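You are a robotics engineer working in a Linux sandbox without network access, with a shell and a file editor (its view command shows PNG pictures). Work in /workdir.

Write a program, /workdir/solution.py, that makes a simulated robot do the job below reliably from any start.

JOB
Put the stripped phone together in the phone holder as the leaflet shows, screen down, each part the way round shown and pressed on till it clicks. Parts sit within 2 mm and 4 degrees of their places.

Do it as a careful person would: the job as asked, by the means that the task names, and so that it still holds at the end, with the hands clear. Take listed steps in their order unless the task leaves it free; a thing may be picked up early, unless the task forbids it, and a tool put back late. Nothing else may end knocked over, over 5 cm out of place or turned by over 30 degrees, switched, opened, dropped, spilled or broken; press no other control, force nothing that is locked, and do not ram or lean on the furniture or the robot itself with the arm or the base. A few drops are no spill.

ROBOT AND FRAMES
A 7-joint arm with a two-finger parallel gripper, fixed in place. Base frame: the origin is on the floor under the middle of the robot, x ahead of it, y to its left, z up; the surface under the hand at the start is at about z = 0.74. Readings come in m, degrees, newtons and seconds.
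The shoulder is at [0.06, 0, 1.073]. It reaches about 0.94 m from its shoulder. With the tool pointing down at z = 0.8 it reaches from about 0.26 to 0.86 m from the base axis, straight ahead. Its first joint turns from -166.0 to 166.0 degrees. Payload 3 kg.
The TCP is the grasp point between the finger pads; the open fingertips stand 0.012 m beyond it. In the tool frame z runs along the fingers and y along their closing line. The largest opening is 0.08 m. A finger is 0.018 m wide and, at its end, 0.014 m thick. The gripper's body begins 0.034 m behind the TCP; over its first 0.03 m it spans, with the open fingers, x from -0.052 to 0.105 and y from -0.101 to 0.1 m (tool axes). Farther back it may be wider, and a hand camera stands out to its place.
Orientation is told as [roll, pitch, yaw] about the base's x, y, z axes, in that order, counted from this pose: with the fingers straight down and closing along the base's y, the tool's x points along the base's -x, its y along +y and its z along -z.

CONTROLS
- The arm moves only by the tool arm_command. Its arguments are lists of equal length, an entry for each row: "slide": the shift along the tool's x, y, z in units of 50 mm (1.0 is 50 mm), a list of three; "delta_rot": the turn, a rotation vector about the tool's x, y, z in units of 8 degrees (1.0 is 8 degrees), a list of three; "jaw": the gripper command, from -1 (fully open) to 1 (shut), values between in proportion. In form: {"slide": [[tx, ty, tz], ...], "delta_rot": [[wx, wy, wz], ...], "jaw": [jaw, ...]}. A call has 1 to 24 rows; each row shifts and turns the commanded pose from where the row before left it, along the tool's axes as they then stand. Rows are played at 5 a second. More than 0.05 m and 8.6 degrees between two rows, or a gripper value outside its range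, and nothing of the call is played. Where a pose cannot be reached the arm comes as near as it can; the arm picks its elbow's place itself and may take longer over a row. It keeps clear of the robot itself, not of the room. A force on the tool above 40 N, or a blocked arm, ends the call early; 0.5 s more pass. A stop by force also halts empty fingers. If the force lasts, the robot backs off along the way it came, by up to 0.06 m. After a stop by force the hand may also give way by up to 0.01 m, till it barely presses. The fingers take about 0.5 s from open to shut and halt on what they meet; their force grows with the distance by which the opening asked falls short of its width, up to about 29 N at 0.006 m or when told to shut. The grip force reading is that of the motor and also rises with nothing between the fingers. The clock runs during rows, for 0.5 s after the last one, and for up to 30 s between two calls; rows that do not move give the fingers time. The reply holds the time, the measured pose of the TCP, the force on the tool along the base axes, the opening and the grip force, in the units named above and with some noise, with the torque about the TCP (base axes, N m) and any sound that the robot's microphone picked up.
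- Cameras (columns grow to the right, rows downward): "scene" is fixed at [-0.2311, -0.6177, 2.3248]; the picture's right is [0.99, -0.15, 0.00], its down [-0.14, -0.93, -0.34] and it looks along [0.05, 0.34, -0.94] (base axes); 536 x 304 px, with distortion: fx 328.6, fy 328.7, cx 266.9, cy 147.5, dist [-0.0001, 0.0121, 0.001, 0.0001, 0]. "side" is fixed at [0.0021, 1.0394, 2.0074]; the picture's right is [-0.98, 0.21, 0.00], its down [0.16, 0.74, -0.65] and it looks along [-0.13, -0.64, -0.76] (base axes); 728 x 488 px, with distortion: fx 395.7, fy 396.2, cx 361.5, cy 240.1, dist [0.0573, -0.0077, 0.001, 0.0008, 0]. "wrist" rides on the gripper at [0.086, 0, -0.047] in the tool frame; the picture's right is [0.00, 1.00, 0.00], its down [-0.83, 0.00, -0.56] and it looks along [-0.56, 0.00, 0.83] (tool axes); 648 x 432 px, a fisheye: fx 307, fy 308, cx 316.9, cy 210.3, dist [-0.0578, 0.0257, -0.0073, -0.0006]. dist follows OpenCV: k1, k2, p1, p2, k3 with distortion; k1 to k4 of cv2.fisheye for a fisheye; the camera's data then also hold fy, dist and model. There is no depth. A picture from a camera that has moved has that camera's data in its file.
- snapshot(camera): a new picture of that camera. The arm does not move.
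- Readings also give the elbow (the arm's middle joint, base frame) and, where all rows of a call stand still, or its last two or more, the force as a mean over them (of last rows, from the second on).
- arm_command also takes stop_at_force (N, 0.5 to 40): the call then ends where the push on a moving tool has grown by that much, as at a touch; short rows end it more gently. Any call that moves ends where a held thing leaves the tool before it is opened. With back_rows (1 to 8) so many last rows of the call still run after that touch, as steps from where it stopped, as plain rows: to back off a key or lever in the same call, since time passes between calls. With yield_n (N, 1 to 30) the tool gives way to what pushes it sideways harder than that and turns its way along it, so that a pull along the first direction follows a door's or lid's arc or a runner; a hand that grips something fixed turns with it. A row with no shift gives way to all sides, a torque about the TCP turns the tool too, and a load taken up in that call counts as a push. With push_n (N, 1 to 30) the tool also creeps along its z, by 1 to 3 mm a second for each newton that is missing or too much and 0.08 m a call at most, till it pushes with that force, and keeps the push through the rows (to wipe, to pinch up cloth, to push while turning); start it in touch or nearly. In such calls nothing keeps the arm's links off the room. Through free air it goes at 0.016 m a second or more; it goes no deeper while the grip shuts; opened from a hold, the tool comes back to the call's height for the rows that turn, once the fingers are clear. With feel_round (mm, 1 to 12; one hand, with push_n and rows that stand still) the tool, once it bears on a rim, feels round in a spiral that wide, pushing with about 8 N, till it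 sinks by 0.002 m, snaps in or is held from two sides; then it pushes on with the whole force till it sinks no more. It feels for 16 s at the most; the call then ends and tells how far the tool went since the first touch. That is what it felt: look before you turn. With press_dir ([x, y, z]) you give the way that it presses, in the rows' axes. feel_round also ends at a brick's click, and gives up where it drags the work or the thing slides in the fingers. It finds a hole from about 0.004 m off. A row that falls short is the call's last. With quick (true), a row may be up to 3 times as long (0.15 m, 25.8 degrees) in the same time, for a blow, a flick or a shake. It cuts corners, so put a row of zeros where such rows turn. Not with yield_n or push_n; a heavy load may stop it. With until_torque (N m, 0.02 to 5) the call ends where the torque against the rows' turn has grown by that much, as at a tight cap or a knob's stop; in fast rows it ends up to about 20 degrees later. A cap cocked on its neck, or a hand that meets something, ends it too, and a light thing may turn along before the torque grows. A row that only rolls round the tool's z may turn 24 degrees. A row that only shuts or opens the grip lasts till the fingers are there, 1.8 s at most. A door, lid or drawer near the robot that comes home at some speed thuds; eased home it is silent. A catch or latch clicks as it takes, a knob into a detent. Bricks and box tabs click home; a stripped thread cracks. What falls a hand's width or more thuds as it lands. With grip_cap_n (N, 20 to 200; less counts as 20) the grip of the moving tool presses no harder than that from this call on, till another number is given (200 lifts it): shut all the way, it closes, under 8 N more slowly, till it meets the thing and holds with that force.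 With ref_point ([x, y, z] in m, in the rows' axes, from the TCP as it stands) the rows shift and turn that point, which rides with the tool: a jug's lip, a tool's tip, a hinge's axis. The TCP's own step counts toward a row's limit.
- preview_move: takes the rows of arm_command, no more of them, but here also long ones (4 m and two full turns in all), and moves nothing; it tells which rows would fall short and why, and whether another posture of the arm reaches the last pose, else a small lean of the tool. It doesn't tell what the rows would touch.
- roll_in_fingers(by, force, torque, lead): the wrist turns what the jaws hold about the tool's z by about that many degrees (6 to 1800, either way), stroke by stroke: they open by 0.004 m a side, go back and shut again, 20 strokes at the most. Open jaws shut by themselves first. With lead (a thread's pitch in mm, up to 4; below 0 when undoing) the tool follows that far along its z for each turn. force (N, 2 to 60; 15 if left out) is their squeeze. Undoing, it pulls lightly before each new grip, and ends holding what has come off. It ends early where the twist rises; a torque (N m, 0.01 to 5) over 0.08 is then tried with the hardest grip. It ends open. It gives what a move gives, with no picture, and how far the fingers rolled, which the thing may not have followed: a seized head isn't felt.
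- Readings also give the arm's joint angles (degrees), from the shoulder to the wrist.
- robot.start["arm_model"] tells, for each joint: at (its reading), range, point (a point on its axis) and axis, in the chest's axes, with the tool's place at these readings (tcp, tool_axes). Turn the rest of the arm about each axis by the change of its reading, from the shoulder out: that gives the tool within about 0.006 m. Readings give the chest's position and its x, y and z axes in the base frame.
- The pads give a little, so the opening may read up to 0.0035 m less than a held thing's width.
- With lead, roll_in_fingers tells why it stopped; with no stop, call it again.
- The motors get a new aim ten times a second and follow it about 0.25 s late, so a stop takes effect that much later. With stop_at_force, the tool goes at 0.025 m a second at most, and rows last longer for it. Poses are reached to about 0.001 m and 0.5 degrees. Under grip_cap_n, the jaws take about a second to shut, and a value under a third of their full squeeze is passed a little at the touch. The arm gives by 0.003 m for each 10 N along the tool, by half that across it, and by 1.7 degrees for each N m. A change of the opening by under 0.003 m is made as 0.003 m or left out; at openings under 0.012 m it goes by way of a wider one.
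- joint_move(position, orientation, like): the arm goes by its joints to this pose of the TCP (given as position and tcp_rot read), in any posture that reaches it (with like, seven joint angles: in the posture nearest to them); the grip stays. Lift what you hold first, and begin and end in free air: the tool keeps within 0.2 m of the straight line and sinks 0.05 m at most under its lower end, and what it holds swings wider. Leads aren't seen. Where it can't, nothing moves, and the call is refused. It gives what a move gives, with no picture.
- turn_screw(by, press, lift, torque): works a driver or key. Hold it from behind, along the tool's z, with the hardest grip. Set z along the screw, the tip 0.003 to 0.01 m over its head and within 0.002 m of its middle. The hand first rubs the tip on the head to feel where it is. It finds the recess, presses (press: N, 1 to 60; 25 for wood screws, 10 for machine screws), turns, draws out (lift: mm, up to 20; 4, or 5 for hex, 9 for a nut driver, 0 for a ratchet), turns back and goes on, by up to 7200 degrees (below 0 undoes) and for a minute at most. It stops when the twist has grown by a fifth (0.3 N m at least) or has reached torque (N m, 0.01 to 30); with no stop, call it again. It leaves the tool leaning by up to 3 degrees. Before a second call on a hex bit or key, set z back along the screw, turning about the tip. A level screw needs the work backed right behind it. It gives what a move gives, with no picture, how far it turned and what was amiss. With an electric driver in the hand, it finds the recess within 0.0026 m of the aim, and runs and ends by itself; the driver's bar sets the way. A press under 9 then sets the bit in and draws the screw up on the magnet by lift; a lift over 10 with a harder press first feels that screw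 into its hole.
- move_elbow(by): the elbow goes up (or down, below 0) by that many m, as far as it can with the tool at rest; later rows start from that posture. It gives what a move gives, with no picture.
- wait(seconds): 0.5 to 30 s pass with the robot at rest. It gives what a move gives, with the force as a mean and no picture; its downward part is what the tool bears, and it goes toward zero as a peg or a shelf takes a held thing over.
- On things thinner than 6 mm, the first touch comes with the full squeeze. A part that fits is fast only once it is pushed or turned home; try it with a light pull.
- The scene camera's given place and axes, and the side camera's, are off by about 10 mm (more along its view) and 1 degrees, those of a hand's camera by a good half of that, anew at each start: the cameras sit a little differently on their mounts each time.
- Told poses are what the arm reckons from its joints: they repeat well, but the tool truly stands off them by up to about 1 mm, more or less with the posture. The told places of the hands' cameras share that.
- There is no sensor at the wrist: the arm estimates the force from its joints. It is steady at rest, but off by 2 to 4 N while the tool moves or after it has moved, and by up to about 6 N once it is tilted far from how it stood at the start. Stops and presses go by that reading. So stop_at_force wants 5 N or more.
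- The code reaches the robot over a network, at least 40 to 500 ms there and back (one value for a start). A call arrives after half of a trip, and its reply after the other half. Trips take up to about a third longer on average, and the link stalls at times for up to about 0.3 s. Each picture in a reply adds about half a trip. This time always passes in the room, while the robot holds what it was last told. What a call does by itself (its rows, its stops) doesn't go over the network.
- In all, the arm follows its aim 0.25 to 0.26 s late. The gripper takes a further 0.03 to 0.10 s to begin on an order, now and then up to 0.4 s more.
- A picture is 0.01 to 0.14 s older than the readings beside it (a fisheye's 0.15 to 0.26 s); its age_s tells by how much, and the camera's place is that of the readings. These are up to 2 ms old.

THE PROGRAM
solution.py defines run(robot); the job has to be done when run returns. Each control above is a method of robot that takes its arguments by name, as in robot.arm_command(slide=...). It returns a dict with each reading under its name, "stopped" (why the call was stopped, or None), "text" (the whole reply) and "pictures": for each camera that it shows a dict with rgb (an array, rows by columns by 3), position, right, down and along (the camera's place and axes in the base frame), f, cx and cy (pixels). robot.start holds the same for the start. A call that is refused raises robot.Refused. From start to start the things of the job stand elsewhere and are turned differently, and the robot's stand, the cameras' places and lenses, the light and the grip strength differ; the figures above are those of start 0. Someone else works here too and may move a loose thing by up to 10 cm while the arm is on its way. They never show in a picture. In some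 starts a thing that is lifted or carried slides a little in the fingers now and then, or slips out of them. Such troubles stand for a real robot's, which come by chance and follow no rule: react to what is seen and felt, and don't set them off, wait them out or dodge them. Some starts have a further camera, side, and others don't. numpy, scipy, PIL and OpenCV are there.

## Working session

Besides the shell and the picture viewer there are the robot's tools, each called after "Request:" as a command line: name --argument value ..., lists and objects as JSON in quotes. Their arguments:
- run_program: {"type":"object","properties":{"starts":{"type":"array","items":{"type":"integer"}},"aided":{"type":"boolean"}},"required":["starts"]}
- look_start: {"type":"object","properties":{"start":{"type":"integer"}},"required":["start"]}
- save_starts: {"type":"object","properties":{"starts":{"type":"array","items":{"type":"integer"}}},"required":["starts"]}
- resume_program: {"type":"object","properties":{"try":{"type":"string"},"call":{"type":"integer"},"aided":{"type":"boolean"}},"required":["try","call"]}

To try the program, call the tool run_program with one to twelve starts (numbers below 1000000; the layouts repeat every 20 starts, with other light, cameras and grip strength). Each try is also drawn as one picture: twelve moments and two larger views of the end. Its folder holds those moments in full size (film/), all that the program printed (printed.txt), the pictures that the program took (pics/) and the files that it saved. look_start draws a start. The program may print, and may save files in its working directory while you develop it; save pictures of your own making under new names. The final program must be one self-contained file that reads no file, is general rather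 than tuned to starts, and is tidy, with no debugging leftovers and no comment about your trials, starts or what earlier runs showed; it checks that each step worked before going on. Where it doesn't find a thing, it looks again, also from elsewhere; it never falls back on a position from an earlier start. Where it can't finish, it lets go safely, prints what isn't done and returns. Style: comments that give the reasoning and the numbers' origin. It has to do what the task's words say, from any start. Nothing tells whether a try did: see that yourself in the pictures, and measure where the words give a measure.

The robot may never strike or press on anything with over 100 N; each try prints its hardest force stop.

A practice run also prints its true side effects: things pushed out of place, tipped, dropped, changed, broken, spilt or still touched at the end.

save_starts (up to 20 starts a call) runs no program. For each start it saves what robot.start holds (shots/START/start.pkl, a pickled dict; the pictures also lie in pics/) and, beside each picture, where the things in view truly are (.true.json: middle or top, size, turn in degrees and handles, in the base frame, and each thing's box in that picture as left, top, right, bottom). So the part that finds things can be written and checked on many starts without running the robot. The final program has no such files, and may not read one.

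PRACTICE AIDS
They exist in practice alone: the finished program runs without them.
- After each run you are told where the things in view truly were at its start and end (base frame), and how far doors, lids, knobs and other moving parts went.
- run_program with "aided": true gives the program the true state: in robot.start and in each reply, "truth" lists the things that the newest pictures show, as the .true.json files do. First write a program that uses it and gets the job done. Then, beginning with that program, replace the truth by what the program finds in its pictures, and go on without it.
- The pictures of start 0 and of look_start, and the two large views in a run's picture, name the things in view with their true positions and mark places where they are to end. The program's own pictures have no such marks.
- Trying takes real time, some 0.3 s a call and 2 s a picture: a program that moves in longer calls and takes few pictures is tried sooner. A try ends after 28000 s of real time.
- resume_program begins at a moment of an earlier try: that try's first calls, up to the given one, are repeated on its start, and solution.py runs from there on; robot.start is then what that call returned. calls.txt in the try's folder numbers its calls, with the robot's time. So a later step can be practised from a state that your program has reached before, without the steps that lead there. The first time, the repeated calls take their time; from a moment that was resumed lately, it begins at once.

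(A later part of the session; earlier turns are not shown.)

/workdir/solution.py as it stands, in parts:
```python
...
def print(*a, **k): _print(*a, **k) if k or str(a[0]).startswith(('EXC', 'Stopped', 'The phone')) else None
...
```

```bash
cd /workdir && wc -l src/*.py && cat dev/build.py && cat dev/brief.sh
```

```text
   73 src/a_head.py
  133 src/b_models.py
  367 src/c_vision.py
  193 src/d_arm.py
  582 src/e_job.py
 1348 total
import glob,sys,re
t=''.join(open(f).read() for f in sorted(glob.glob('/workdir/src/*.py')))
clean=''.join(l for l in t.splitlines(True) if not l.rstrip().endswith('#dbg'))
open('/workdir/dev/prog.py','w').write(clean)
if len(sys.argv)>1:
    if sys.argv[1]=='-': open('/workdir/solution.py','w').write(clean)
    else: open('/workdir/solution.py','w').write(t+''.join(open(f).read() for f in sys.argv[1:]))
# brief.sh RUN : outcome lines with their troubles
for d in /workdir/runs/$1_*; do echo "$(basename $d): $(grep -c 'RESULT.*True' $d/log.txt) clicks; $(tail -1 $d/log.txt); $(grep ^holder $d/log.txt | cut -c7-140)"
awk '/^====/{t="";p=$2" "$3} /TROUBLE/{s=$0; sub(/ *TROUBLE /,"",s); sub(/the arm stopped: stopped in row [0-9]*: /,"",s); sub(/; the commanded.*one/,"",s); sub(/it has to be taken anew/,"anew",s); sub(/INJECTED drop/,"inj",s); t=t" | "substr(s,1,60)} /^OUTCOME/{print "  " substr($0,9) t; t=""} /RESULT.*True/{if(t!="" && '${2:-0}'){print "  " p t; t=""}}' $d/log.txt; done
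```

```bash
cd /workdir && grep -n -B14 -A14 "passed its limit" runs/051_start431/log.txt | cut -c1-260; echo ------; tail -5 runs/051_start426/log.txt | cut -c1-260; cat runs/051_start426/printed.txt | tail -20 | cut -c1-260; grep -n RESULT runs/051_start426/log.txt; grep -n "force" runs/051_start426/calls.txt | head
```

```text
82-==== coin motor 176
83-      truth phone frame [363, 384, 760] (-45.0, 0)
84-      truth grilled earpiece [325, 422, 763] (-45.0, 0)
85-      truth headphone module [337, 434, 763] (-44.0, 0)
86-  inspect [-242.6 -98.1 10.5 | 12.8 0.0 0.0] [-242.7 -97.9 8.9 | 12.8 -0.0 0.0] 0.79
87-  recognised ('[-242.7 -97.5 7.6 | 12.8 -0.0 0.0]', '0.78') 1.47
88-  again [-242.7 -97.5 7.6 | 12.8 -0.3 0.1] 0.56
89-  grip 90 [-0.0 0.0 -0.2 | 90.0 0.0 0.0] opening 19.0 True spare 303
90-  descent 4.1:-0 1.8:0 0.5:1  [ 0.19 -0.08 -0.55]
91-  gripped 10.1 of 11.0, 19 N, load 0
92-      truth coin motor [122, 485, 753] (-32.0, 0)
93-  in hand [-0.01 -0.11 -2.94] [-0.4  -0.16 -0.  ] 0.89
94-  TROUBLE it has to be taken anew 191
95-  lay aside [-0.0 -105.0 0.0 | -0.0 0.0 0.0]
96:      #208 arm_command: stopped in row 4: the force on the tool passed its limit at 40 N (the readings are from after the stop); the commanded pose is now the measured one
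97:  TROUBLE the arm stopped: stopped in row 4: the force on the tool passed its limit at 40 N (the readings are from after the stop); the commanded pose is now the measured one 208
98-  lay aside [-0.0 -105.0 0.0 | -0.0 0.0 0.0]
99-  down [-0.08 -0.18  0.98  0.    0.2  -0.13] 16.5:0 15.7:0 14.7:1 13.7:1 11.7:1 10.8:1 9.8:2 8.6:2 7.6:2 6.5:2 5.0:3 5.0:5 
100-      truth coin motor [288, 309, 742] (-45.0, 0)
101-  inspect [-0.0 -105.0 0.0 | -0.0 0.0 0.0] [0.3 -105.6 -0.3 | 0.0 -0.0 -0.0] 0.93
102-  recognised ('[0.4 -105.6 -0.3 | -0.0 -0.0 0.0]', '0.96') 1.79
103-  again [0.4 -105.6 -0.2 | -0.0 -0.4 0.0] 0.97
104-  grip 90 [0.0 0.0 -0.2 | 90.0 0.0 0.0] opening 19.0 True spare 402
105-  descent 18.1:-0 15.1:-0 12.7:-0 9.8:-0 8.0:-0 5.8:0 2.4:0 0.4:0 0.4:0  [-0.06 -0.17 -0.45]
106-  gripped 9.7 of 11.0, 18 N, load -1
107-      truth coin motor [288, 309, 743] (-44.0, 0)
108-  in hand [ 0.05 -0.07 -0.12] [ 0.16  0.06 -0.  ] 0.91
109-      truth coin motor [314, 409, 784] (-45.0, 0)
110-  watch [ 0.02 -0.14  0.03] [-0.2  -0.86 -0.  ] 0.95 opening 9.7
111-  holder at hover [-0.19  0.23  0.04  0.    0.    0.04] 0.85
------
  watch [-0.03  0.    0.03] [ 0.04  0.02 -0.02] 0.83 opening 58.9
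      #733 arm_command: heard: snap
  press 2.5:0 1.6:1 1.1:4 1.1:6 1.0:9 0.9:11 0.8:17 0.7:19 0.7:22 0.6:24 -0.6:25*
  RESULT back shell proud -0.6 True
calls 735 time 906
The phone is put together.
33:  RESULT frame proud -0.2 False
78:  RESULT earpiece proud -0.2 True
100:  RESULT coin motor proud 0.1 True
121:  RESULT main board proud -0.2 True
157:  RESULT camera proud -0.1 True
178:  RESULT charging board proud -0.2 True
214:  RESULT inner cover proud 0.2 True
253:  RESULT loudspeaker proud 0.0 True
290:  RESULT battery proud -0.6 True
309:  RESULT back shell proud -0.6 True
```

```bash
cd /workdir && cat src/a_head.py src/d_arm.py
```

```text
"""Puts the stripped phone together in its holder.

Only the wrist camera is used: close up a pixel of it covers 0.5 mm, one of the fixed cameras 4 mm or
more. Its seat on the hand is first calibrated on the holder. Then, in the leaflet's order, each part
is found by fitting a model of it to the pictures, gripped, looked at in the fingers, lowered into its
seat by touch, and pressed with the fingertips till its clips are heard to snap.
After any trouble the hand is emptied and the part is looked for anew.
"""
from collections import namedtuple
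from contextlib import suppress

import cv2
import numpy as np
from scipy.ndimage import gaussian_filter1d
from scipy.optimize import least_squares
from scipy.spatial.transform import Rotation

# --------------------------------------------------------------------------------------
# Poses: 4 x 4 matrices. Lengths are in mm and angles in degrees throughout.
# --------------------------------------------------------------------------------------

inv = np.linalg.inv
norm = np.linalg.norm


def pose(x=0.0, y=0.0, z=0.0, yaw=0.0, pitch=0.0, roll=0.0):
    m = np.eye(4)
    m[:3, :3] = Rotation.from_euler('xyz', [roll, pitch, yaw], degrees=True).as_matrix()
    m[:3, 3] = x, y, z
    return m


def nudge(six):
    """The pose of a shift and a rotation vector."""
    m = np.eye(4)
    m[:3, :3] = Rotation.from_rotvec(six[3:], degrees=True).as_matrix()
    m[:3, 3] = six[:3]
    return m


def gap(a, b):
    """The shift and the rotation vector that lead from pose a to pose b, in a's axes."""
    m = inv(a) @ b
    return np.r_[m[:3, 3], Rotation.from_matrix(m[:3, :3]).as_rotvec(degrees=True)]


def apply(m, points):
    return np.asarray(points, float) @ m[:3, :3].T + m[:3, 3]


def unit(vectors):
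    return vectors / np.maximum(norm(vectors, axis=-1, keepdims=True), 1e-9)


def wrap(angle, period=360.0):
    return (angle + period / 2) % period - period / 2


def yaw_of(m):
    return np.degrees(np.arctan2(m[1, 0], m[0, 0]))


def tilt_of(m):
    return np.degrees(np.arccos(np.clip(m[2, 2], -1, 1)))


def levelled(m):
    return pose(*m[:3, 3], yaw_of(m))


def raised(m, by, up=(0, 0, 1)):
    return pose(*np.multiply(up, by / up[2])) @ m


# --------------------------------------------------------------------------------------
# The arm
# --------------------------------------------------------------------------------------

class Trouble(Exception):
    """A step didn't work out; whoever catches this looks again and tries anew."""


def stance(point, yaw, pitch=0.0, roll=0.0):
    """A pose of the tool. At yaw 0 the camera is on the -x side; pitch swings the wrist to +x."""
    return pose(*point, yaw, pitch, roll) @ DOWN


def angles_of(tool):
    """Yaw, pitch and roll of a pose of the tool."""
    return Rotation.from_matrix((tool @ DOWN)[:3, :3]).as_euler('xyz', degrees=True)[::-1]


class Arm:
    def __init__(self, robot):
        self.robot, self.reply = robot, robot.start
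        self.aim = self.here                # the commanded pose, from which the next row counts
        self.jaw = 1 - np.clip(self.opening, 0, 80) / 40
        self.clicks = 0

        # The wrist camera's pose in tool axes: as told for now, and exact after Job.calibrate.
        picture, camera = robot.start['pictures']['wrist'], np.eye(4)
        camera[:3, :3] = Rotation.from_matrix(np.column_stack([picture[k] for k in ('right', 'down', 'along')])).as_matrix()
        camera[:3, 3] = 1000 * np.asarray(picture['position'])
        self.mount = inv(self.here) @ camera

        model = robot.start['arm_model']
        points, along = 1000 * np.array(model['point']), np.array(model['tool_axes'])[:, 2]
        hand = 1000 * np.array(model['tcp']) - points[5]
        self.shoulder = 1000 * np.array(robot.start['chest position']) + points[1]
        self.stretch = norm(points[3] - points[1]) + norm(points[5] - points[3])
        self.hand_length, self.hand_offset = hand @ along, norm(np.cross(hand, along))
        self.roll_range = model['range'][6]

    @property
    def here(self):
        return stance(1000 * np.array(self.reply['position']), *self.reply['tcp_rot'][::-1])

    @property
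    def opening(self):
        return 1000 * self.reply['grip_width']

    @property
    def load(self):
        return self.reply['force'][2]

    @property
    def grips(self):
        return self.reply['grip_force'] > 8     # a part gives 16 N or more, empty jaws about none

    @property
    def clicked(self):
        return self.clicks > 0

    def bearing(self, tool):
        return np.degrees(np.arctan2(*(tool[:2, 3] - self.shoulder[:2])[::-1]))

    def last_joint(self, tool):
        """With the tool pointing down, the last joint stands near the arm's bearing less the yaw."""
        middle = np.mean(self.roll_range)
        return middle + wrap(self.bearing(tool) - angles_of(tool)[0] - middle)

    def spare_reach(self, tool):
        """By how much the arm could stretch further at this pose."""
        flange = tool[:3, 3] - self.hand_length * tool[:3, 2] - self.shoulder
        along = flange @ tool[:3, 2]
        return self.stretch - np.hypot(along, norm(flange - along * tool[:3, 2]) - self.hand_offset)

    def turns_to(self, tool):
        low, high = self.roll_range
        return low + 12 < self.last_joint(tool) < high - 12     # the margin is for last_joint's roughness

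    def reaches(self, tool):
        return self.spare_reach(tool) > 8 and self.turns_to(tool)       # keeps off the stretched elbow

    def listen(self, reply):
        """Counts the clips that are heard to snap home, less those that pop out again."""
        heard = ' '.join(line for line in reply['text'].splitlines() if line.startswith('heard'))
        self.clicks += heard.count('snap') - heard.count('pop')
        return reply

    def play(self, poses, **options):
        """Sends the tool through the poses, a row each. A stop raises Trouble."""
        for first in range(0, len(poses), 24):
            rows = []
            for target in poses[first:first + 24]:
                rows.append(gap(self.aim, target))
                self.aim = target
            rows = np.array(rows)
            self.reply = self.listen(self.robot.arm_command(slide=(rows[:, :3] / 50).tolist(), jaw=[self.jaw] * len(rows),
                                                            delta_rot=(rows[:, 3:] / 8).tolist(), **options))
            if self.reply['stopped']:
                self.aim = self.here
                raise Trouble('the arm stopped: %s' % self.reply['stopped'])

    def go(self, target, step=None, still=2):
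        """Goes straight to a pose in free air, turning the way that the last joint allows.

        step is the length of a row. A part is carried slowly, so that it isn't flung if it slips.
        """
        step = step or (12 if self.grips else 35)
        start, end = angles_of(self.aim), angles_of(target)
        start[0] += 360 * np.round((self.bearing(self.aim) - self.reply['joint angles'][6] - start[0]) / 360)
        end[0] = self.bearing(target) - self.last_joint(target)
        origin, way = self.aim[:3, 3], target[:3, 3] - self.aim[:3, 3]
        # A row may turn by 8.6 degrees, and these angles understate a leaning hand's turn by up to a fifth.
        count = int(max(norm(way) / step, norm(end - start) / 6.8)) + 1
        self.play([stance(origin + k * way, *(start + k * (end - start))) for k in np.arange(1, count + 1) / count]
                  + [target] * still)
        if still:
            self.retally(0.7)

    def retally(self, share):
        """Rows count from the commanded pose, which no reply tells, so self.aim drifts on long ways.
        At rest in free air the reading shows it again, but for a scatter of 0.3 mm."""
        self.aim = self.aim @ nudge(share * gap(self.aim, self.here))

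    def travel(self, target, height):
        """Goes to a pose by way of at least that height, and 1 mm more for each degree that the
        hand leans, by which its low side dips."""
        height = max(height + max(tilt_of(self.aim @ DOWN), tilt_of(target @ DOWN)), target[2, 3])
        if self.aim[2, 3] < height - 1:
            self.go(raised(self.aim, height - self.aim[2, 3]), still=0)
        if height > target[2, 3] + 1:
            self.go(raised(target, height - target[2, 3]), still=0)
        self.go(target)

    def untwist(self, height):
        """Near the base the first and the third joint can creep against each other, till the first
        meets its limit and the elbow swings out. A move by the joints undoes that; it swings the
        hand wide, so it is made at that height."""
        bearing = self.bearing(self.here)
        if abs(self.reply['joint angles'][0] - bearing) < 75:
            return
        log('  untwist', np.round(self.reply['joint angles']), round(bearing))  #dbg
        self.go(raised(self.aim, height - self.aim[2, 3]))
        with suppress(self.robot.Refused):
            self.reply = self.listen(self.robot.joint_move(
                position=(apply(pose(*self.shoulder[:2], height, bearing), (450, 0, 0)) / 1000).tolist(),
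                orientation=[0, 0, self.reply['tcp_rot'][2]], like=[bearing, 0, 0, 120, 0, 60, self.last_joint(self.here)]))
            self.aim = self.here
        log('  untwisted', np.round(self.reply['joint angles']), ps(self.here @ DOWN))  #dbg

    def settle(self, target, within=0.3):
        """Goes to a pose, and comes anew from above while the scatter leaves the tool beside it."""
        self.go(target)
        if norm(gap(self.here, target)) > 5:
            raise Trouble('the arm does not get there')
        for _ in range(8):
            if norm(self.here[:2, 3] - target[:2, 3]) < within:
                break
            self.play([raised(target, 3)] * 2 + [target] * 2)
            self.retally(0.4)

    def descend(self, height, step, until, up=(0, 0, 1)):
        """Goes down along up to that height, or till until(the load gained) holds; returns that gain.

        The force reading is only good at rest, hence the steps. Rows of 0.5 mm are slow enough
        to meet something rigid, and the arm's give then adds no more than 3 N for each mm.
        """
        idle, gain = self.load, 0.0
        while not until(gain) and self.aim[2, 3] > height + 0.01:
            by = min(step, self.aim[2, 3] - height)
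            rows = int(np.ceil(by / 0.5))
            self.play([raised(self.aim, -by * min(k / rows, 1), up) for k in range(1, rows + 3)])
            gain = self.load - idle
            self.trace += '%.1f:%.0f%s ' % (self.here[2, 3] - height, gain, '*' if 'snap' in self.reply['text'] else '')  #dbg
        return gain

    trace = ''  #dbg
    def set_jaws(self, opening, rows=4, **options):
        self.jaw = 1 - np.clip(opening, 0, 80) / 40
        self.play([self.aim] * rows, **options)

    def look(self):
        picture = self.listen(self.robot.snapshot(camera='wrist'))['pictures']['wrist']
        return View(picture, self.here, self.opening, self.mount)


def viewpoint(point, distance, angle, yaw, pitch=0.0, roll=0.0):
    """The pose of the tool from which the camera sees a point at that distance, and at that angle
    to the fingers' direction. The picture spans -5 to 73 degrees; the fingers stand at 55."""
    tool = stance((0, 0, 0), yaw, pitch, roll)
    lens = np.array([86.0, 0.0, -47.0])     # in tool axes, as the task tells
    sight = lens + distance * np.array([-np.sin(np.radians(angle)), 0, np.cos(np.radians(angle))])
    return pose(*(point - apply(tool, sight))) @ tool
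```

```bash
cd /workdir && sed -n 1,300p src/e_job.py
```

```text
# --------------------------------------------------------------------------------------
# Choosing a grip
# --------------------------------------------------------------------------------------

# tool: where the fingers close; held: the part in tool axes; turn: the hand's yaw against the part;
# width: the part's between the pads; opening: theirs on the way in; plain: it can go in like this.
Grip = namedtuple('Grip', 'tool held turn width opening plain')


def ways_to_grip(part):
    """All ways as (cost, turn, pitch, roll, shift, slide, room), the plainest first.

    A cost of 1 or more means that the part has to be set down and taken anew. A pitch leans the
    wrist toward the robot, for reach; for a wide part a little roll and shift do that, too, and a
    large roll stands the hand up over one that leans steeply. A slide along the part, or less room
    beside it, gets the fingers past what lies next to a fallen one.
    """
    leans = [(pitch and 1 + pitch / 50, pitch, 0, 0) for pitch in range(0, 31, 5)]
    if not is_small(part):
        leans += [(0.1 + (roll + shift) / 20, 0, s * roll, -s * shift)
                  for roll, shift in ((1.5, 0), (3, 0), (4, 0), (4, 3), (4, 6), (18, 0)) for s in SIGNS]
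    ways = []
    for off in range(0, 360, 90 if part.period else 45):
        turn_cost = off / 1e4 if off % (part.period or 45) == 0 else 0.1 if off == 180 else 1
        for lean_cost, *lean in leans:
            ways += [(turn_cost + lean_cost + 2 * abs(slide) + (8 - room) / 15, part.turn + off, *lean, slide, room)
                     for slide in (0, -0.5, 0.5, -1, 1) for room in (8, 3.5)]
    return sorted(ways)


def underside(width, opening):
    """Points under the hand, in tool axes: the fingertips on their way from an opening to a width,
    and the corners of the gripper's body and of the camera."""
    ys = np.linspace(width / 2 + 1.5, opening / 2 + 14, 12)     # close enough not to miss the frame's thin rim
    tips = [(x, s * y, TIP) for x in np.linspace(-9, 9, 9) for y in ys for s in SIGNS]
    corners = [(-52, 0), (-52, 100), (40, 100), (105, 0), (105, 40)]
    return np.array(tips + [(x, s * y, -34) for x, y in corners for s in SIGNS])


# --------------------------------------------------------------------------------------
# The job
# --------------------------------------------------------------------------------------

TABLE = 740.0                                           # roughly, as the task tells
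MOUNT_DOUBT = np.array([6, 6, 10, 0.7, 0.7, 0.7])       # how far off its told place the camera may sit
VIEW_DOUBT = np.array([0.25, 0.25, 0.25, 0.2, 0.2, 0.1])        # what the arm's own errors do to one view
ATTEMPTS = 15                                           # for each part; laying it aside counts as one

# Views of the holder: the point looked at, the hand's turn, the distance, the angle and the pitch.
CALIBRATION = [(0, 0, 90, 190, 25, 0), (0, 0, 45, 150, 28, 0), (0, 0, 90, 130, 30, 25), (-85, 0, 90, 160, 30, 0),
               (85, 0, 90, 160, 30, 0), (0, 0, 135, 160, 22, -20), (-40, 0, 180, 170, 35, 25), (0, 30, 180, 150, 30, 0),
               (0, -90, 180, 150, 30, 0), (0, 0, 240, 150, 28, 0), (0, 0, 240, 130, 28, 25)]


class GiveUp(Exception):
    """There is no way to go on."""


def touched(gain):
    return gain > 4         # N; at rest the force reading wanders by about 2


class Job:
    def __init__(self, robot):
        self.arm = Arm(robot)
        self.holder = self.floor = None     # its pose, and the height of the frame's floor as felt
        self.frame_in_holder = pose(z=PAD_TOP)
        self.rests, self.done = {}, []
        # About the part whose turn it is:
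        self.last_seen = None               # where it was last
        self.held = None                    # its pose in tool axes while it is held
        self.failed = []                    # the grips that have failed on it
        self.slides = 0                     # how often it has slid in the fingers
        self.presses = 0                    # how often it has been pressed since it was last picked up

    # ---- the scene ----

    @property
    def clear(self):
        """The height of the TCP at which the fingers pass 10 mm over the finished phone."""
        return self.holder[2, 3] + 39 + TIP

    def seat(self, part):
        return self.holder @ self.frame_in_holder @ pose(*part.seat) @ pose(z=FLOOR)

    def slot(self, part):
        return self.rests[part.rest] @ pose(*part.slot, PEDESTAL)

    def in_slot(self, part, where):
        return part.rest in self.rests and norm(self.slot(part)[:3, 3] - where[:3, 3]) < 7

    def over_seat(self, part, where):
        off = gap(self.seat(part), where)
        return norm(off[:2]) < 2 and norm(off[3:5]) < 8 and (not part.period or abs(wrap(off[5], part.period)) < 5)

    def scenery(self):
        return [(HOLDER, self.holder)] + [(p.shapes, self.seat(p)) for p in self.done]

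    def obstacles(self, part, where):
        """What the hand may meet round a part. The mat, the rests' plates and the frame's floor are
        put 1.5 mm too low, since the fingers are to feel their way down to these. Its rim is put a
        little high: a finger that bears on it tips the loose frame, and the other then catches it."""
        tray = [FRAME[0]._replace(top=FLOOR - 1.5), FRAME[1]._replace(top=RIM + 0.3)]
        things = [(tray if shapes is FRAME else shapes, place) for shapes, place in self.scenery()]
        things.append(([mark(0, 0, 2000, 2000, 0, -1.5, MAT)], self.holder))
        things += [([mark(0, 0, rest.w, rest.h, 0, REST_TOP - 1.5, CREAM)], place) for rest, place in self.rests.items()]
        for k, other in enumerate(PARTS):
            if other.rest in self.rests and not (other is part and self.in_slot(part, where)):
                # A pedestal is three quarters as large as its part.
                scale, top = (1, top_of(other)) if k > len(self.done) else (0.75, 0)
                body = other.shapes[0]
                things.append(([mark(0, 0, scale * body.w, scale * body.h, 0, top, CREAM)], self.slot(other)))
        return things

    def look_at(self, point, distance, angle, yaw, pitch=0.0, roll=0.0):
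        """Takes a picture from that viewpoint, or from the nearest that the arm reaches."""
        arm = self.arm
        tool = viewpoint(point, distance, angle, yaw, pitch, roll)
        if not arm.turns_to(tool):
            tool = viewpoint(point, distance, angle, arm.bearing(tool))
        while arm.spare_reach(tool) < 8:
            tool = pose(*5 * unit(arm.shoulder - tool[:3, 3])) @ tool
        arm.untwist(TABLE + 380)            # well over the leaflet, which stands 270 mm tall
        arm.travel(tool, TABLE + 60 if self.holder is None else self.clear)
        return arm.look()

    def find_holder(self):
        arm = self.arm

        def views():
            yield arm.look()
            for bearing in (0, 45, 90, -45, -90):
                yield self.look_at(apply(pose(yaw=bearing), (550, 0, TABLE)), 400, 20, bearing)

        for view in views():
            for _, where in search(view, HOLDER, MAT, pose(400, 0, TABLE), 600, 90):
                closer = self.look_at(where[:3, 3], 350, 25, arm.bearing(where))
                found = locate_holder(closer, where, 60, 15, (15, 15, 15, 3, 3, 8))
                if found:
                    # The holder is the same both ways round; the leaflet shows it as seen from the robot.
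                    holder = levelled(found.pose)
                    self.holder = holder if holder[:2, 1] @ holder[:2, 3] > 0 else holder @ pose(yaw=180)
                    return
        raise GiveUp('the phone holder is not to be found')

    def calibrate(self):
        """Finds the camera's true seat on the hand, and the holder's pose, from views of the holder.

        A wrong seat makes the holder seem to move as the hand turns, leans or goes along it. That
        leaves the heights in doubt by 1 or 2 mm, which a touch on one of its pads settles.
        """
        arm, rough, told, sights = self.arm, self.holder, self.arm.mount, []

        def solve(height, doubt):
            def disagreement(x):
                holder, mount = rough @ pose(*x[:4]), told @ nudge(x[4:])
                return np.concatenate([gap(holder, tool @ mount @ seen) / VIEW_DOUBT for tool, seen in sights]
                                      + [x[4:] / MOUNT_DOUBT, [(holder[2, 3] - height) / doubt]])

            best = least_squares(disagreement, np.zeros(10), loss='soft_l1').x
            self.holder, arm.mount = rough @ pose(*best[:4]), told @ nudge(best[4:])
            if len(sights) > 7: log('  solved', ps(self.holder), 'mount', best[4:], len(sights), np.abs(disagreement(best)[:-7].reshape(-1, 6) * VIEW_DOUBT).max(0))  #dbg

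        for k, (x, y, turn, distance, angle, pitch) in enumerate(2 * CALIBRATION):
            if k >= len(CALIBRATION) and len(sights) >= 8:      # the second round makes up for lost views
                break
            point, yaw = apply(self.holder, (x, y, PAD_TOP)), yaw_of(rough) + turn + 15 * (k // len(CALIBRATION))
            if not arm.reaches(viewpoint(point, distance, angle, yaw, pitch)):
                continue
            view = self.look_at(point, distance, angle, yaw, pitch)
            found = locate_holder(view, self.holder, 25, 8, (10, 10, 15, 3, 3, 5))
            log('  view', k, found and (gap(self.holder, found.pose), '%.2f' % found.support))  #dbg
            if found:
                sights.append((view.tool, inv(view.camera) @ found.pose))
                solve(TABLE, 30)
        if len(sights) < 5:
            raise Trouble('the camera does not see it well enough')

        over_pad = stance(apply(self.holder, (-PAD_X, 0, PAD_TOP + TIP + 5)), yaw_of(self.holder) + 180)
        arm.jaw = 1
        arm.travel(over_pad, self.clear)
        arm.trace = ''  #dbg
        if arm.descend(over_pad[2, 3] - 12, 1.3, lambda gain: gain > 7) <= 7:
            raise Trouble('it is not felt where it is seen')
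        seen = self.holder[2, 3]  #dbg
        solve(arm.here[2, 3] - TIP - PAD_TOP, 0.05)
        self.floor = self.holder[2, 3] + PAD_TOP + FLOOR
        log('holder', ps(self.holder), 'felt - seen %.1f' % (self.holder[2, 3] - seen), arm.trace)  #dbg

    def survey(self):
        """Finds and measures the holder. Even a light touch can stop the arm, so it has three tries."""
        for _ in range(3):
            try:
                if self.holder is None:
                    self.find_holder()
                return self.calibrate()
            except (Trouble, self.arm.robot.Refused) as trouble:
                self.arm.aim = self.arm.here
                print('phone holder: %s' % trouble)
                log('  TROUBLE', trouble, self.arm.robot.n)  #dbg
        raise GiveUp('the phone holder could not be measured')

    # ---- finding a part ----

    def hints(self, part):
        """Rough poses at which the part may be, the likeliest first; looks round for more as needed."""
        side, lookouts = part.rest.side, []
        if self.last_seen is not None:
            yield self.last_seen
            lookouts.append((*apply(inv(self.holder), self.last_seen[:3, 3])[:2], 200, 90))
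        if part.rest in self.rests:
            yield self.slot(part)
        # Over its rest, the middle and the other rest; then closer and from another side.
        lookouts += [(235 * k * side, -15, 270, 180) for k in (1, 0, -1)]
        lookouts += [(110 * k * side, y, 180, 90) for k in (1, 2, 0, 3, -1, -2, -3) for y in (-110, 20)]
        for x, y, distance, turn in lookouts:
            about = self.holder @ pose(x, y, PEDESTAL)
            view = self.look_at(about[:3, 3], distance, 22, yaw_of(about) + turn)
            areas = [(CREAM, about, 0.65 * distance), (MAT, about, 0.65 * distance)]
            if not is_small(part):
                areas.append((None, about, 0.65 * distance))
            if np.hypot(x, y) < 150:
                areas.append((SLATE if is_small(part) else None, self.holder @ pose(z=PAD_TOP + FLOOR), 70))
            hits = [hit for area in areas for hit in search(view, part.shapes, *area, part.period / 2, 4)]
            log('  overview', round(x), round(y), ' '.join('%.2f(%.0f %.0f)' % (s, *apply(inv(self.holder), w[:3, 3])[:2]) for s, w in hits))  #dbg
            yield from (where for likeness, where in sorted(hits, key=lambda hit: -hit[0]) if likeness > 0.35)

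    def inspect(self, part, hint):
        """Looks closely at a place; returns the part's pose if it lies there."""
        arm, hint, steep = self.arm, levelled(hint), None
        others = self.scenery() if norm(hint[:2, 3] - self.holder[:2, 3]) < 140 + length_of(part) else []
        # Two views only give a true distance if the hand is turned the same way in both, as for the
        # grip. So the first is taken again if it shows the part turned otherwise.
        for last in (False, False, True):
            grip = self.plan_grip(part, hint, [])
            if grip is None:
                return None
            if last or steep and norm(gap(steep.tool, grip.tool)[3:]) < 15:
                break
            arm.jaw = 1 - max(grip.opening, 20) / 40
            steep = self.look_at(hint[:3, 3], 120 if is_small(part) else 170, 18, *angles_of(grip.tool))
            found = recognise([steep], part, hint, others)[0]
            log('  inspect', ps(inv(self.holder) @ hint), ps(inv(self.holder) @ found.pose), '%.2f' % found.support)  #dbg
            if found.support < 0.4:
                return None
            # One view gives no good height, so the hint only moves onto the part's line of sight.
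            hint = levelled(raised(found.pose, hint[2, 3] - found.pose[2, 3], steep.camera[:3, 3] - found.pose[:3, 3]))
        arm.jaw = 1 - grip.opening / 40
        arm.travel(raised(grip.tool, max(24, self.clear - grip.tool[2, 3])), 0)
        views = [steep, arm.look()]
        found, merit = recognise(views, part, hint, others)
        log('  recognised', (ps(inv(self.holder) @ found.pose), '%.2f' % found.support), '%.2f' % merit)  #dbg
        if found.support < 0.5:             # which is more than it gets the wrong way round or upside down
            return None
        # The marks in the frame can pass for a large part, but poorly, or as if it lay under the floor.
        if not is_small(part) and (merit < 1.2 or sunk(found.pose[None, :3, 3], self.scenery()[:2])[0] > 2.5):
            log('  doubted')  #dbg
            return None
        obstacles = self.obstacles(part, found.pose)
        if is_small(part) and not self.in_slot(part, found.pose):
            # A small part is much like the other three, a chip or a screw. So away from its own place it
            # has to fit well, very well on top of other things, and better than those three; and it can
            # neither lie inside something nor float higher than a pedestal would hold it.
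            height, depth = found.pose[2, 3] - self.holder[2, 3], sunk(found.pose[None, :3, 3], obstacles)[0]
            rivals = [p for p in PARTS if is_small(p) and p is not part]
            if (found.support < 0.6 or height + depth > REST_TOP and merit < 1.35
                    or depth > 2.5 or depth < -6 and height > PEDESTAL + 5
                    or any(recognise(views, rival, hint, others)[1] > merit for rival in rivals)):
                log('  doubted')  #dbg
                return None
        grip = self.plan_grip(part, found.pose, obstacles)
        if grip is None:
            raise GiveUp('the %s lies out of reach' % part.name)
        # What errors the camera has left cancel if the last look is taken from right over the grip.
        over = raised(grip.tool, 24, found.pose[:3, 2])
        if norm(gap(views[1].tool, over)) > 7:
            arm.jaw = 1 - grip.opening / 40
            arm.travel(over, self.clear)
            views.append(arm.look())
            found = fit(part.shapes, found.pose, views, (2, 2, 2, 1, 1, 3 if part.period else 0), others, reach=4)
            log('  again', ps(inv(self.holder) @ found.pose), '%.2f' % found.support)  #dbg
        return fit(part.shapes, found.pose, views[-1:], (0.3, 0.3, 0.1, 0, 0, 0), others).pose

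    def find(self, part):
        passed = []
        for hint in self.hints(part):
            if all(norm(hint[:2, 3] - other) > 5 for other in passed[-20:]):
                where = self.inspect(part, hint)
                if where is not None:
                    break
                passed.append(hint[:2, 3])
        else:
            raise GiveUp('the %s is not to be found' % part.name)
        # A part that still lies level on its pedestal tells where its rest is, and so the others.
        if (self.last_seen is None and part.period == 360 and tilt_of(where) < 4
                and abs(where[2, 3] - self.holder[2, 3] - PEDESTAL) < 2.5):
            self.rests[part.rest] = levelled(where) @ inv(pose(*part.slot, where[2, 3] - self.holder[2, 3]))
        self.last_seen = where
        return where
```

```bash
cd /workdir && sed -n 300,600p src/e_job.py
```

```text
        return where

    # ---- handling it ----

    def plan_grip(self, part, where, obstacles):
        """The best grip within reach, or None. Each mm that obstacles keep the fingertips too high costs 1."""
        body, best, grip = part.shapes[0], np.inf, None
        for cost, turn, pitch, roll, shift, slide, room in ways_to_grip(part):
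            if cost >= best:
                break
            width, along = (body.h, body.w) if turn % 180 == 0 else (body.w, body.h)
            opening, plain = min(80, width + room + 2 * abs(shift)), cost < 1 and tilt_of(where) < 4
            # Off its pedestal only the rounded ends of the fingers would meet a board's thin edge,
            # and squeeze it out. So there it is taken by the shields on it, up to 7 mm narrower.
            shields = body.top < 2 and turn % 180 == 0 and not self.in_slot(part, where)
            tip = 1.1 if shields else part.tip
            upright = where @ pose(yaw=turn) @ stance((slide * max(9, 0.35 * along), 0, tip), 0)
            tool = upright @ pose(pitch=pitch) @ pose(roll=-roll) @ pose(0, shift, -TIP)
            # A rolled hand puts one finger low, where it could catch the loose frame or flip the part.
            # So over a level part it rolls only a little, and only at need.
            needless = roll and tilt_of(where) < 10 and (abs(roll) > 4 or self.arm.reaches(upright @ pose(z=-TIP)))
            if needless or width > 72 or not self.arm.reaches(tool):
                continue
            lack = max(0, sunk(apply(tool, underside(width - 7 * shields, opening)), obstacles).max() + 0.4)
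            tool = raised(tool, lack, where[:3, 2])
            shallow = lack > 0.8 if shields else tip + lack > top_of(part) - 1.2       # under 1.2 mm of it is held
            cost += lack + 5 * shallow + 2 * sum(norm(gap(tool, old)) < 4 for old in self.failed)
            if cost < best:
                # The pads will centre and square the part. If it looks the same at this turn, so be it.
                turn = part.turn if (turn - part.turn) % (part.period or 45) == 0 else turn
                x, _, z = apply(inv(tool), where[:3, 3])
                held = pose(x, 0, z) @ inv(stance((0, 0, 0), turn, pitch))
                best, grip = cost, Grip(tool, held, turn, width, opening, plain)
        return grip

    def pick(self, part, where):
        """Grips the part and lifts it a little; returns its fit in the fingers."""
        arm, self.presses = self.arm, 0
        grip, up = self.plan_grip(part, where, self.obstacles(part, where)), where[:3, 2]
        if grip is None:
            raise Trouble('it is out of reach')
        log('  grip', grip.turn, ps(inv(where) @ grip.tool @ pose(z=TIP) @ DOWN), 'opening %.1f' % grip.opening, grip.plain, 'spare %.0f' % arm.spare_reach(grip.tool))  #dbg
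        self.failed.append(grip.tool)
        arm.jaw = 1 - grip.opening / 40
        # In its slot the fingers have free way to its top; elsewhere they feel their way from afar.
        start = raised(grip.tool, top_of(part) - part.tip + 2 if self.in_slot(part, where) else 20, up)
        if norm(gap(arm.aim, start)[3:]) > 10:
            arm.travel(raised(start, 10, up), self.clear)
        arm.settle(start)
        arm.trace = ''  #dbg
        gain = arm.descend(grip.tool[2, 3], 2.5, touched, up)
        if gain > 2.5:      # eases off, lest the closing fingers jam on the ground; the arm gives 0.3 mm for each N
            arm.play([raised(arm.aim, 0.3 * (gain - 1), up)] * 2)
        log('  descent', arm.trace, gap(grip.tool, arm.here)[:3])  #dbg
        if apply(inv(where) @ arm.here, (0, 0, TIP))[2] > top_of(part) - 0.7:
            raise Trouble('the fingers do not get down beside it')

        # Jaws told to shut all the way can wedge a small part out from under them. 2.7 mm under its
        # width gives a firm grip; a board caught by its shields is up to 6 mm narrower.
        for k in range(1 if is_small(part) else 3):
            arm.set_jaws(grip.width - 2.7 - 3.2 * k, rows=6, grip_cap_n=20)
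            if arm.grips:
                break
        log('  gripped %.1f of %.1f, %.0f N, load %.0f' % (arm.opening, grip.width, arm.reply['grip_force'], arm.load))  #dbg
        if not arm.grips or arm.opening > grip.width + 1:
            raise Trouble('it is not between the fingers')
        x, _, z = apply(inv(arm.here), where[:3, 3])
        self.held = pose(x - grip.held[0, 3], 0, z - grip.held[2, 3]) @ grip.held
        arm.label, arm.extra = 'gripped', self.state(part)  #dbg
        seen = track(arm.look(), part, pose(z=-0.7) @ self.held, False)
        log('  in hand', (seen.pose - self.held)[:3, 3], gap(self.held, seen.pose)[3:], '%.2f' % seen.support)  #dbg
        if not self.done and seen.support > 0.5:
            # The frame is centred between the pads, so it shows the camera's last sideways error.
            back = pose(y=-np.clip(seen.pose[1, 3], -1, 1))
            arm.mount, seen = back @ arm.mount, seen._replace(pose=back @ seen.pose)
        arm.go(raised(arm.aim, 9, up), step=3, still=0)
        self.failed.pop()
        # A small part is placed by where it was seen to lie, so it has to have stayed there.
        if not grip.plain or is_small(part) and abs(seen.pose[2, 3] - self.held[2, 3] + 0.4) > 1.3:
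            raise Trouble('it has to be taken anew')
        return seen
  #dbg
    def state(self, part):  #dbg
        return dict(held=self.held, part=part.name, frame=self.frame_in_holder, holder=self.holder, floor=self.floor, rests={r.side: p for r, p in self.rests.items()}, last_seen=self.last_seen)  #dbg

    def lower(self, place, above):
        """Lowers the held part from above a place till it or the fingers touch."""
        arm, target = self.arm, place @ inv(self.held)
        arm.settle(raised(target, above))
        arm.trace = ''  #dbg
        arm.descend(target[2, 3] - 6, 1.2, touched)
        log('  down', gap(target, arm.here), arm.trace)  #dbg

    def release(self, place):
        self.held, self.last_seen = None, place
        self.arm.set_jaws(self.arm.opening + 5)

    def lay_aside(self, part):
        """Lays the held part on the mat in front of the holder, where it can be taken anew."""
        arm, body = self.arm, part.shapes[0]
        points = np.vstack([underside(arm.opening, arm.opening + 8), apply(self.held, rims([body._replace(low=0)], 2)[0])])
        places = [self.holder @ pose(x, y, 0, yaw) for y in (-105, -125) for x in (0, -30, 30) for yaw in (0, 180, 90, 270)]
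        things = [thing for thing in self.obstacles(part, places[0]) if thing[0][0].colour != MAT]

        def hindrance(place):
            tool = place @ inv(self.held)
            return not arm.reaches(tool), max(0, sunk(apply(tool, points), things).max())

        place = min(places, key=hindrance)
        log('  lay aside', ps(inv(self.holder) @ place))  #dbg
        arm.travel(raised(place @ inv(self.held), 20), self.clear)
        self.lower(place, 12)
        self.release(place)

    def let_go(self, part):
        """After trouble: gets the hand empty and clear."""
        arm = self.arm
        arm.play([arm.aim] * 2)
        if self.held is not None and arm.grips and not arm.clicked:
            self.lay_aside(part)
        else:
            if self.held is not None:       # it has slipped out, and may lie right below
                below = arm.here @ self.held
                drop = -sunk(below[None, :3, 3], self.scenery())[0]
                self.held, self.last_seen = None, raised(below, -min(drop, below[2, 3] - self.holder[2, 3] - PEDESTAL))
            if arm.grips:
                arm.set_jaws(arm.opening + 5)
        arm.go(raised(arm.aim, 20, -arm.aim[:3, 2]), step=5)

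    def watch(self, part, before):
        """Looks at the part in the fingers; raises Trouble if it can't go in as it is held."""
        view = self.arm.look()
        seen = track(view, part, before.pose, True)
        log('  watch', (seen.pose - before.pose)[:3, 3], gap(before.pose, seen.pose)[3:], '%.2f' % seen.support, 'opening %.1f' % self.arm.opening)  #dbg
        if not self.arm.grips:
            raise Trouble('it is no longer held')
        # One that has only sunk is still over its seat. After a slide along the pads one view doesn't
        # place it well enough; but should that happen again and again, the fit has to do.
        if (abs(seen.pose[0, 3] - before.pose[0, 3]) > 1 or seen.support < 0.3) and self.slides < 3:
            self.slides += 1
            raise Trouble('it has slid in the fingers')
        return view, seen

    def place(self, part, seen):
        """Carries the part to its seat and lets it go there; seen is its fit when it was gripped."""
        arm = self.arm
        if not arm.reaches(self.seat(part) @ inv(self.held)):
            raise Trouble('it has to be taken anew')
        arm.travel(raised(self.seat(part) @ inv(self.held), 20), self.clear)
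        arm.label, arm.extra = 'hover', self.state(part)  #dbg
        view, seen = self.watch(part, seen)
        lean = np.zeros(6)
        if not is_small(part) and seen.support > 0.45:
            # A lean of up to 3 degrees is within the fit's doubt, and the seat takes it out.
            lean[3:5] = np.clip(gap(self.held, seen.pose)[3:5], -3, 3)
            self.held = seen.pose
        else:
            self.held = pose(z=max(0, seen.pose[2, 3] - self.held[2, 3])) @ self.held

        # The arm's errors depend on its posture, so the holder is measured again from here.
        others = self.scenery()[1:] + [(part.shapes, view.tool @ self.held)]
        holder = fit(HOLDER, self.holder, [view], (1, 1, 0.5, 0, 0, 0.5), others, reach=5)
        log('  holder at hover', gap(self.holder, holder.pose), '%.2f' % holder.support)  #dbg
        if holder.support > 0.5:
            self.holder = holder.pose
        self.lower(self.seat(part) @ nudge(lean), 6)
        arm.label, arm.extra = 'bottom', self.state(part)  #dbg
        self.watch(part, seen)
        self.release(self.seat(part))

    def square(self, part):
        """A small part may have dropped askew, since the fingertips stop on the frame's rim. It is
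        taken again by its top, which squares it, and nudged down."""
        arm, seat, width = self.arm, self.seat(part), part.shapes[0].w
        # That only centres it one way. The square camera stands tall enough for a second try the other way.
        turn = part.turn - 90 * (part.period == 90 and self.presses == 2)
        tool = stance([*seat[:2, 3], self.floor + part.seat[2] + 3.4 + TIP], yaw_of(seat) + turn)
        if norm(gap(arm.aim, tool)) > 6:
            arm.jaw = 1 - (width + 10) / 40     # wide enough for it however it is turned
            arm.travel(raised(tool, 6), tool[2, 3] + 12)
            arm.descend(tool[2, 3], 1.5, touched)
        else:
            arm.settle(tool)
        arm.set_jaws(width - 2.7, rows=6)
        arm.trace = ''  #dbg
        arm.descend(tool[2, 3] - 5, 1, lambda gain: gain > 7 or arm.clicked)
        log('  square', arm.opening, gap(tool, arm.here)[:3], arm.trace)  #dbg
        arm.set_jaws(width + 4)

    def press(self, part):
        """Presses the part with the fingertips; returns how far it stays proud of its home.

        On its clips a part stands 1 to 2 mm proud, and the stiffest clips need 26 N. One that stands
        higher lies on something else and isn't forced. After the click 7 N seat it fully.
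        """
        arm, seat, home = self.arm, self.seat(part), self.floor + part.pressed + TIP

        def enough(gain):
            on_clips = -1 < arm.here[2, 3] - home < 2.2
            return gain > (7 if arm.clicked or not self.done else 30 if on_clips else 14)

        arm.go(raised(arm.here, max(5, home + 7 - arm.here[2, 3])), step=4, still=0)
        arm.set_jaws(part.spread)
        arm.settle(stance([*seat[:2, 3], home + 3.5], yaw_of(seat) + part.turn), 0.7)
        arm.trace = ''  #dbg
        arm.descend(home - 18, 1.3, enough)
        proud = arm.here[2, 3] - home
        log('  press', ' '.join('%.1f:%s' % (float(s.split(':')[0]) - 18, s.split(':')[1]) for s in arm.trace.split()))  #dbg
        arm.go(raised(arm.here, 20), step=5, still=0)
        return proud

    def check_frame(self, proud):
        """The frame has no clips, so touch and sight have to tell whether it is home. Where it is
        found to lie in the holder's play is where all the other parts then go."""
        if not -1.5 < proud < 0.9:          # on the holder's blocks it would stand over 1 mm proud
            raise Trouble('it has not gone home')
        seat, self.arm.jaw = self.seat(PARTS[0]), 0
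        self.arm.label = 'check'  #dbg
        view = self.look_at(seat[:3, 3], 130, 18, yaw_of(seat) + PARTS[0].turn)
        rough = sweep([view], FRAME, seat, np.diag((6, 6, 0, 0, 0, 4)), self.scenery())
        found = fit(FRAME, rough, [view], (1, 1, 0.3, 0.1, 0.1, 4), self.scenery())
        holder = fit(HOLDER, self.holder, [view], (1, 1, 0.5, 0, 0, 0.5), [(FRAME, found.pose)]).pose
        lies = inv(holder) @ found.pose
        off = gap(self.frame_in_holder, lies)
        log('  check', off[[0, 1, 5]], '%.2f' % found.support)  #dbg
        if found.support < 0.5 or norm(off[:2]) > 1.3 or abs(off[5]) > 3:
            raise Trouble('it is not in its seat')
        self.frame_in_holder, self.floor = pose(*lies[:2, 3], PAD_TOP, yaw_of(lies)), self.floor + proud

    def put_in(self, part):
        """One attempt at a part; raises Trouble unless it ends up home."""
        arm = self.arm
        # A part that has slipped out right over its seat needs no more than the press. A small dark
        # one hardly shows there, so the fingers feel for it instead, up to three times.
        at_seat = self.last_seen is not None and self.over_seat(part, self.last_seen)
        if not (is_small(part) and at_seat and self.presses < 3):
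            where = self.find(part)
            if self.presses or not self.over_seat(part, where):
                self.place(part, self.pick(part, where))
        self.last_seen, self.presses = self.seat(part), self.presses + 1
        if is_small(part) and (part.period or self.presses > 1) and not arm.clicked:
            self.square(part)
        proud = self.press(part)
        log('  RESULT', part.name, 'proud %.1f' % proud, arm.clicked)  #dbg
        if not self.done:
            self.check_frame(proud)
        elif not arm.clicked:
            raise Trouble('it has not clicked')

    def mount_part(self, part):
        arm = self.arm
        log('====', part.name, arm.robot.n)  #dbg
        self.last_seen, self.failed, self.slides, self.presses, arm.clicks = None, [], 0, 0, 0
        for attempt in range(ATTEMPTS):
            try:
                if attempt:
                    self.let_go(part)
                if not arm.clicked:
                    self.put_in(part)
                self.done.append(part)
                return
            except (Trouble, arm.robot.Refused) as trouble:
                arm.aim = arm.here
                print('%s: %s' % (part.name, trouble))
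                log('  TROUBLE', trouble, arm.robot.n)  #dbg
        raise GiveUp('the %s could not be put in' % part.name)


def run(robot):
    job = Job(robot)
    try:
        job.survey()
        for part in PARTS:
            job.mount_part(part)
        print('The phone is put together.')
    except (GiveUp, Trouble, robot.Refused) as reason:
        print('Stopped, since %s. Not put in: %s.' % (reason, ', '.join(p.name for p in PARTS[len(job.done):])))
        if job.floor is not None:
            with suppress(Trouble, robot.Refused):
                job.let_go(PARTS[len(job.done)])
    if job.floor is not None:
        with suppress(Trouble, robot.Refused):
            job.arm.go(raised(job.arm.aim, max(0, job.clear + 100 - job.arm.aim[2, 3])))
```

```bash
cd /workdir && sed -n 30,80p runs/051_start426/log.txt | cut -c1-240; ls runs/051_start426 runs/051_start431; sed -n 205,212p runs/051_start431/calls.txt | cut -c1-400
```

```text
      truth phone frame [433, 384, 760] (-45.0, 0)
  watch [ 0.09  0.02 -0.1 ] [-0.06  0.1   0.08] 0.65 opening 56.3
  press 2.1:0 1.2:1 0.3:1 -0.1:4 -0.1:6 -0.2:11
  RESULT frame proud -0.2 False
  check [-0.11  0.17 -0.16] 0.83
==== headphone module 99
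  overview -235 -15 0.78(-151 -125) 0.76(-151 -125) 0.73(-232 -115) 0.72(-193 -120) 0.48(-191 -120) 0.47(-192 -121) 0.41(-192 -119) 0.39(-192 -119)
  inspect [-151.0 -125.0 10.8 | 81.8 0.0 0.0] [-147.6 -125.8 17.4 | 82.8 0.0 0.0] 0.42
  recognised ('[-148.1 -125.9 13.6 | 83.7 1.6 -26.2]', '0.48') 1.10
  inspect [-232.2 -114.9 10.8 | -106.4 0.0 0.0] [-230.4 -117.4 15.4 | -97.3 1.6 35.8] 0.56
  recognised ('[-233.9 -116.8 10.7 | -96.8 -0.1 0.0]', '0.44') 1.07
  inspect [-193.3 -119.5 10.8 | -98.2 0.0 0.0] [-192.3 -121.5 8.8 | -6.7 0.0 0.0] 0.92
  inspect [-191.6 -121.6 10.8 | -6.7 0.0 0.0] [-191.4 -120.8 8.4 | -6.8 0.0 0.0] 0.97
  recognised ('[-191.5 -121.4 10.7 | -6.4 -0.0 -0.0]', '0.97') 1.82
  grip 90 [0.0 -0.0 -0.2 | 90.0 0.0 0.0] opening 20.5 True spare 333
  descent 3.9:-0 1.9:-1 -0.2:-1  [0.41 0.13 0.22]
  gripped 11.3 of 12.5, 19 N, load -2
      truth headphone module [212, 434, 753] (-50.0, 1)
  in hand [-0.02 -0.16 -0.43] [-0.22 -2.3   0.39] 0.81
      truth headphone module [406, 433, 782] (-44.0, 1)
  watch [0.1  0.07 1.6 ] [0.6  0.99 0.15] 0.91 opening 11.3
  holder at hover [ 0.05 -0.03  0.2   0.    0.    0.08] 0.76
  down [ 0.02  0.54 -0.39 -0.1  -0.3  -0.04] 10.8:1 10.0:0 7.8:1 6.9:1 6.5:3 6.4:6 
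      truth phone frame [433, 384, 761] (-45.0, 1)
      truth headphone module [405, 433, 765] (-44.0, 1)
  watch [0.12 0.08 0.17] [0.06 1.38 0.12] 0.88 opening 11.3
  square 11.299999999999999 [-0.64 -0.02  0.3 ] 5.0:2 4.9:5 4.9:7 4.7:9 
      #170 arm_command: heard: snap | stopped in row 5: the force on the tool passed its limit at 40 N (the readings are from after the stop); the commanded pose is now the measured one
  TROUBLE the arm stopped: stopped in row 5: the force on the tool passed its limit at 40 N (the readings are from after the stop); the commanded pose is now the measured one 170
==== earpiece 172
      truth phone frame [433, 384, 760] (-45.0, 0)
      truth headphone module [408, 434, 763] (-44.0, 0)
  inspect [-233.4 -116.4 10.6 | -6.5 0.0 0.0] [-233.2 -114.1 4.3 | -6.4 0.0 -0.1] 0.87
  recognised ('[-233.6 -117.0 11.1 | -6.7 0.0 -0.1]', '0.87') 1.81
  grip 90 [-0.0 0.0 -0.2 | 90.0 0.0 0.0] opening 16.1 True spare 311
  descent 4.0:0 1.9:0 -0.1:0  [-0.14 -0.24  0.09]
  gripped 6.7 of 8.1, 32 N, load -0
  in hand [ 0.03 -0.   -0.11] [-2.03 -0.77  0.01] 0.98
      truth grilled earpiece [397, 422, 783] (-45.0, 0)
  watch [ 0.02  0.   -0.02] [ 0.33  1.14 -0.02] 0.75 opening 7.0
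  holder at hover [ 0.1  -0.4   0.14  0.    0.   -0.05] 0.78
      #197 arm_command: heard: snap
  down [ 0.05  0.11 -1.09  0.    0.    0.1 ] 11.3:1 9.5:2 8.4:1 8.0:2 7.5:3* 7.1:6 
      truth phone frame [433, 385, 760] (-45.0, 1)
      truth grilled earpiece [396, 422, 763] (-45.0, 0)
      truth headphone module [408, 434, 763] (-44.0, 1)
  watch [0.   0.   0.59] [-1.83 -0.58  0.01] 0.92 opening 7.0
  press 3.0:1 0.8:2 0.0:2 0.0:4 -0.1:6 -0.2:11
  RESULT earpiece proud -0.2 True
==== coin motor 210
      truth phone frame [434, 384, 760] (-45.0, 0)
runs/051_start426:
calls.txt
film
film.png
log.txt
meta.pkl
pics
printed.txt
solution.py

runs/051_start431:
calls.txt
film
film.png
log.txt
meta.pkl
pics
printed.txt
solution.py
205 326.2 s arm_command
206 327.8 s arm_command
207 329.3 s arm_command
208 330.6 s arm_command
209 331.6 s arm_command
210 333.0 s arm_command
211 333.8 s arm_command
212 335.1 s arm_command
```

```bash
cd /workdir && python dev/build.py - && cp solution.py dev/solution_v6.py && rm -rf dev/src_v6 && cp -r src dev/src_v6 && wc -l solution.py && grep -n -i -E "dbg|log\(|trace|truth|open\(|pickle|start [0-9]|run 0|trial" solution.py; python -c "
import ast;ast.parse(open('solution.py').read());print('ok')"; python -m pyflakes solution.py 2>&1 | head; awk '{ if (length($0)>m) m=length($0) } END {print m}' solution.py
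```

```text
1307 solution.py
433:    for reach in np.geomspace(reach, 1.5, 2 + int(np.log(reach / 1.5) / 0.6)):
ok
python3.13: No module named pyflakes
124
```

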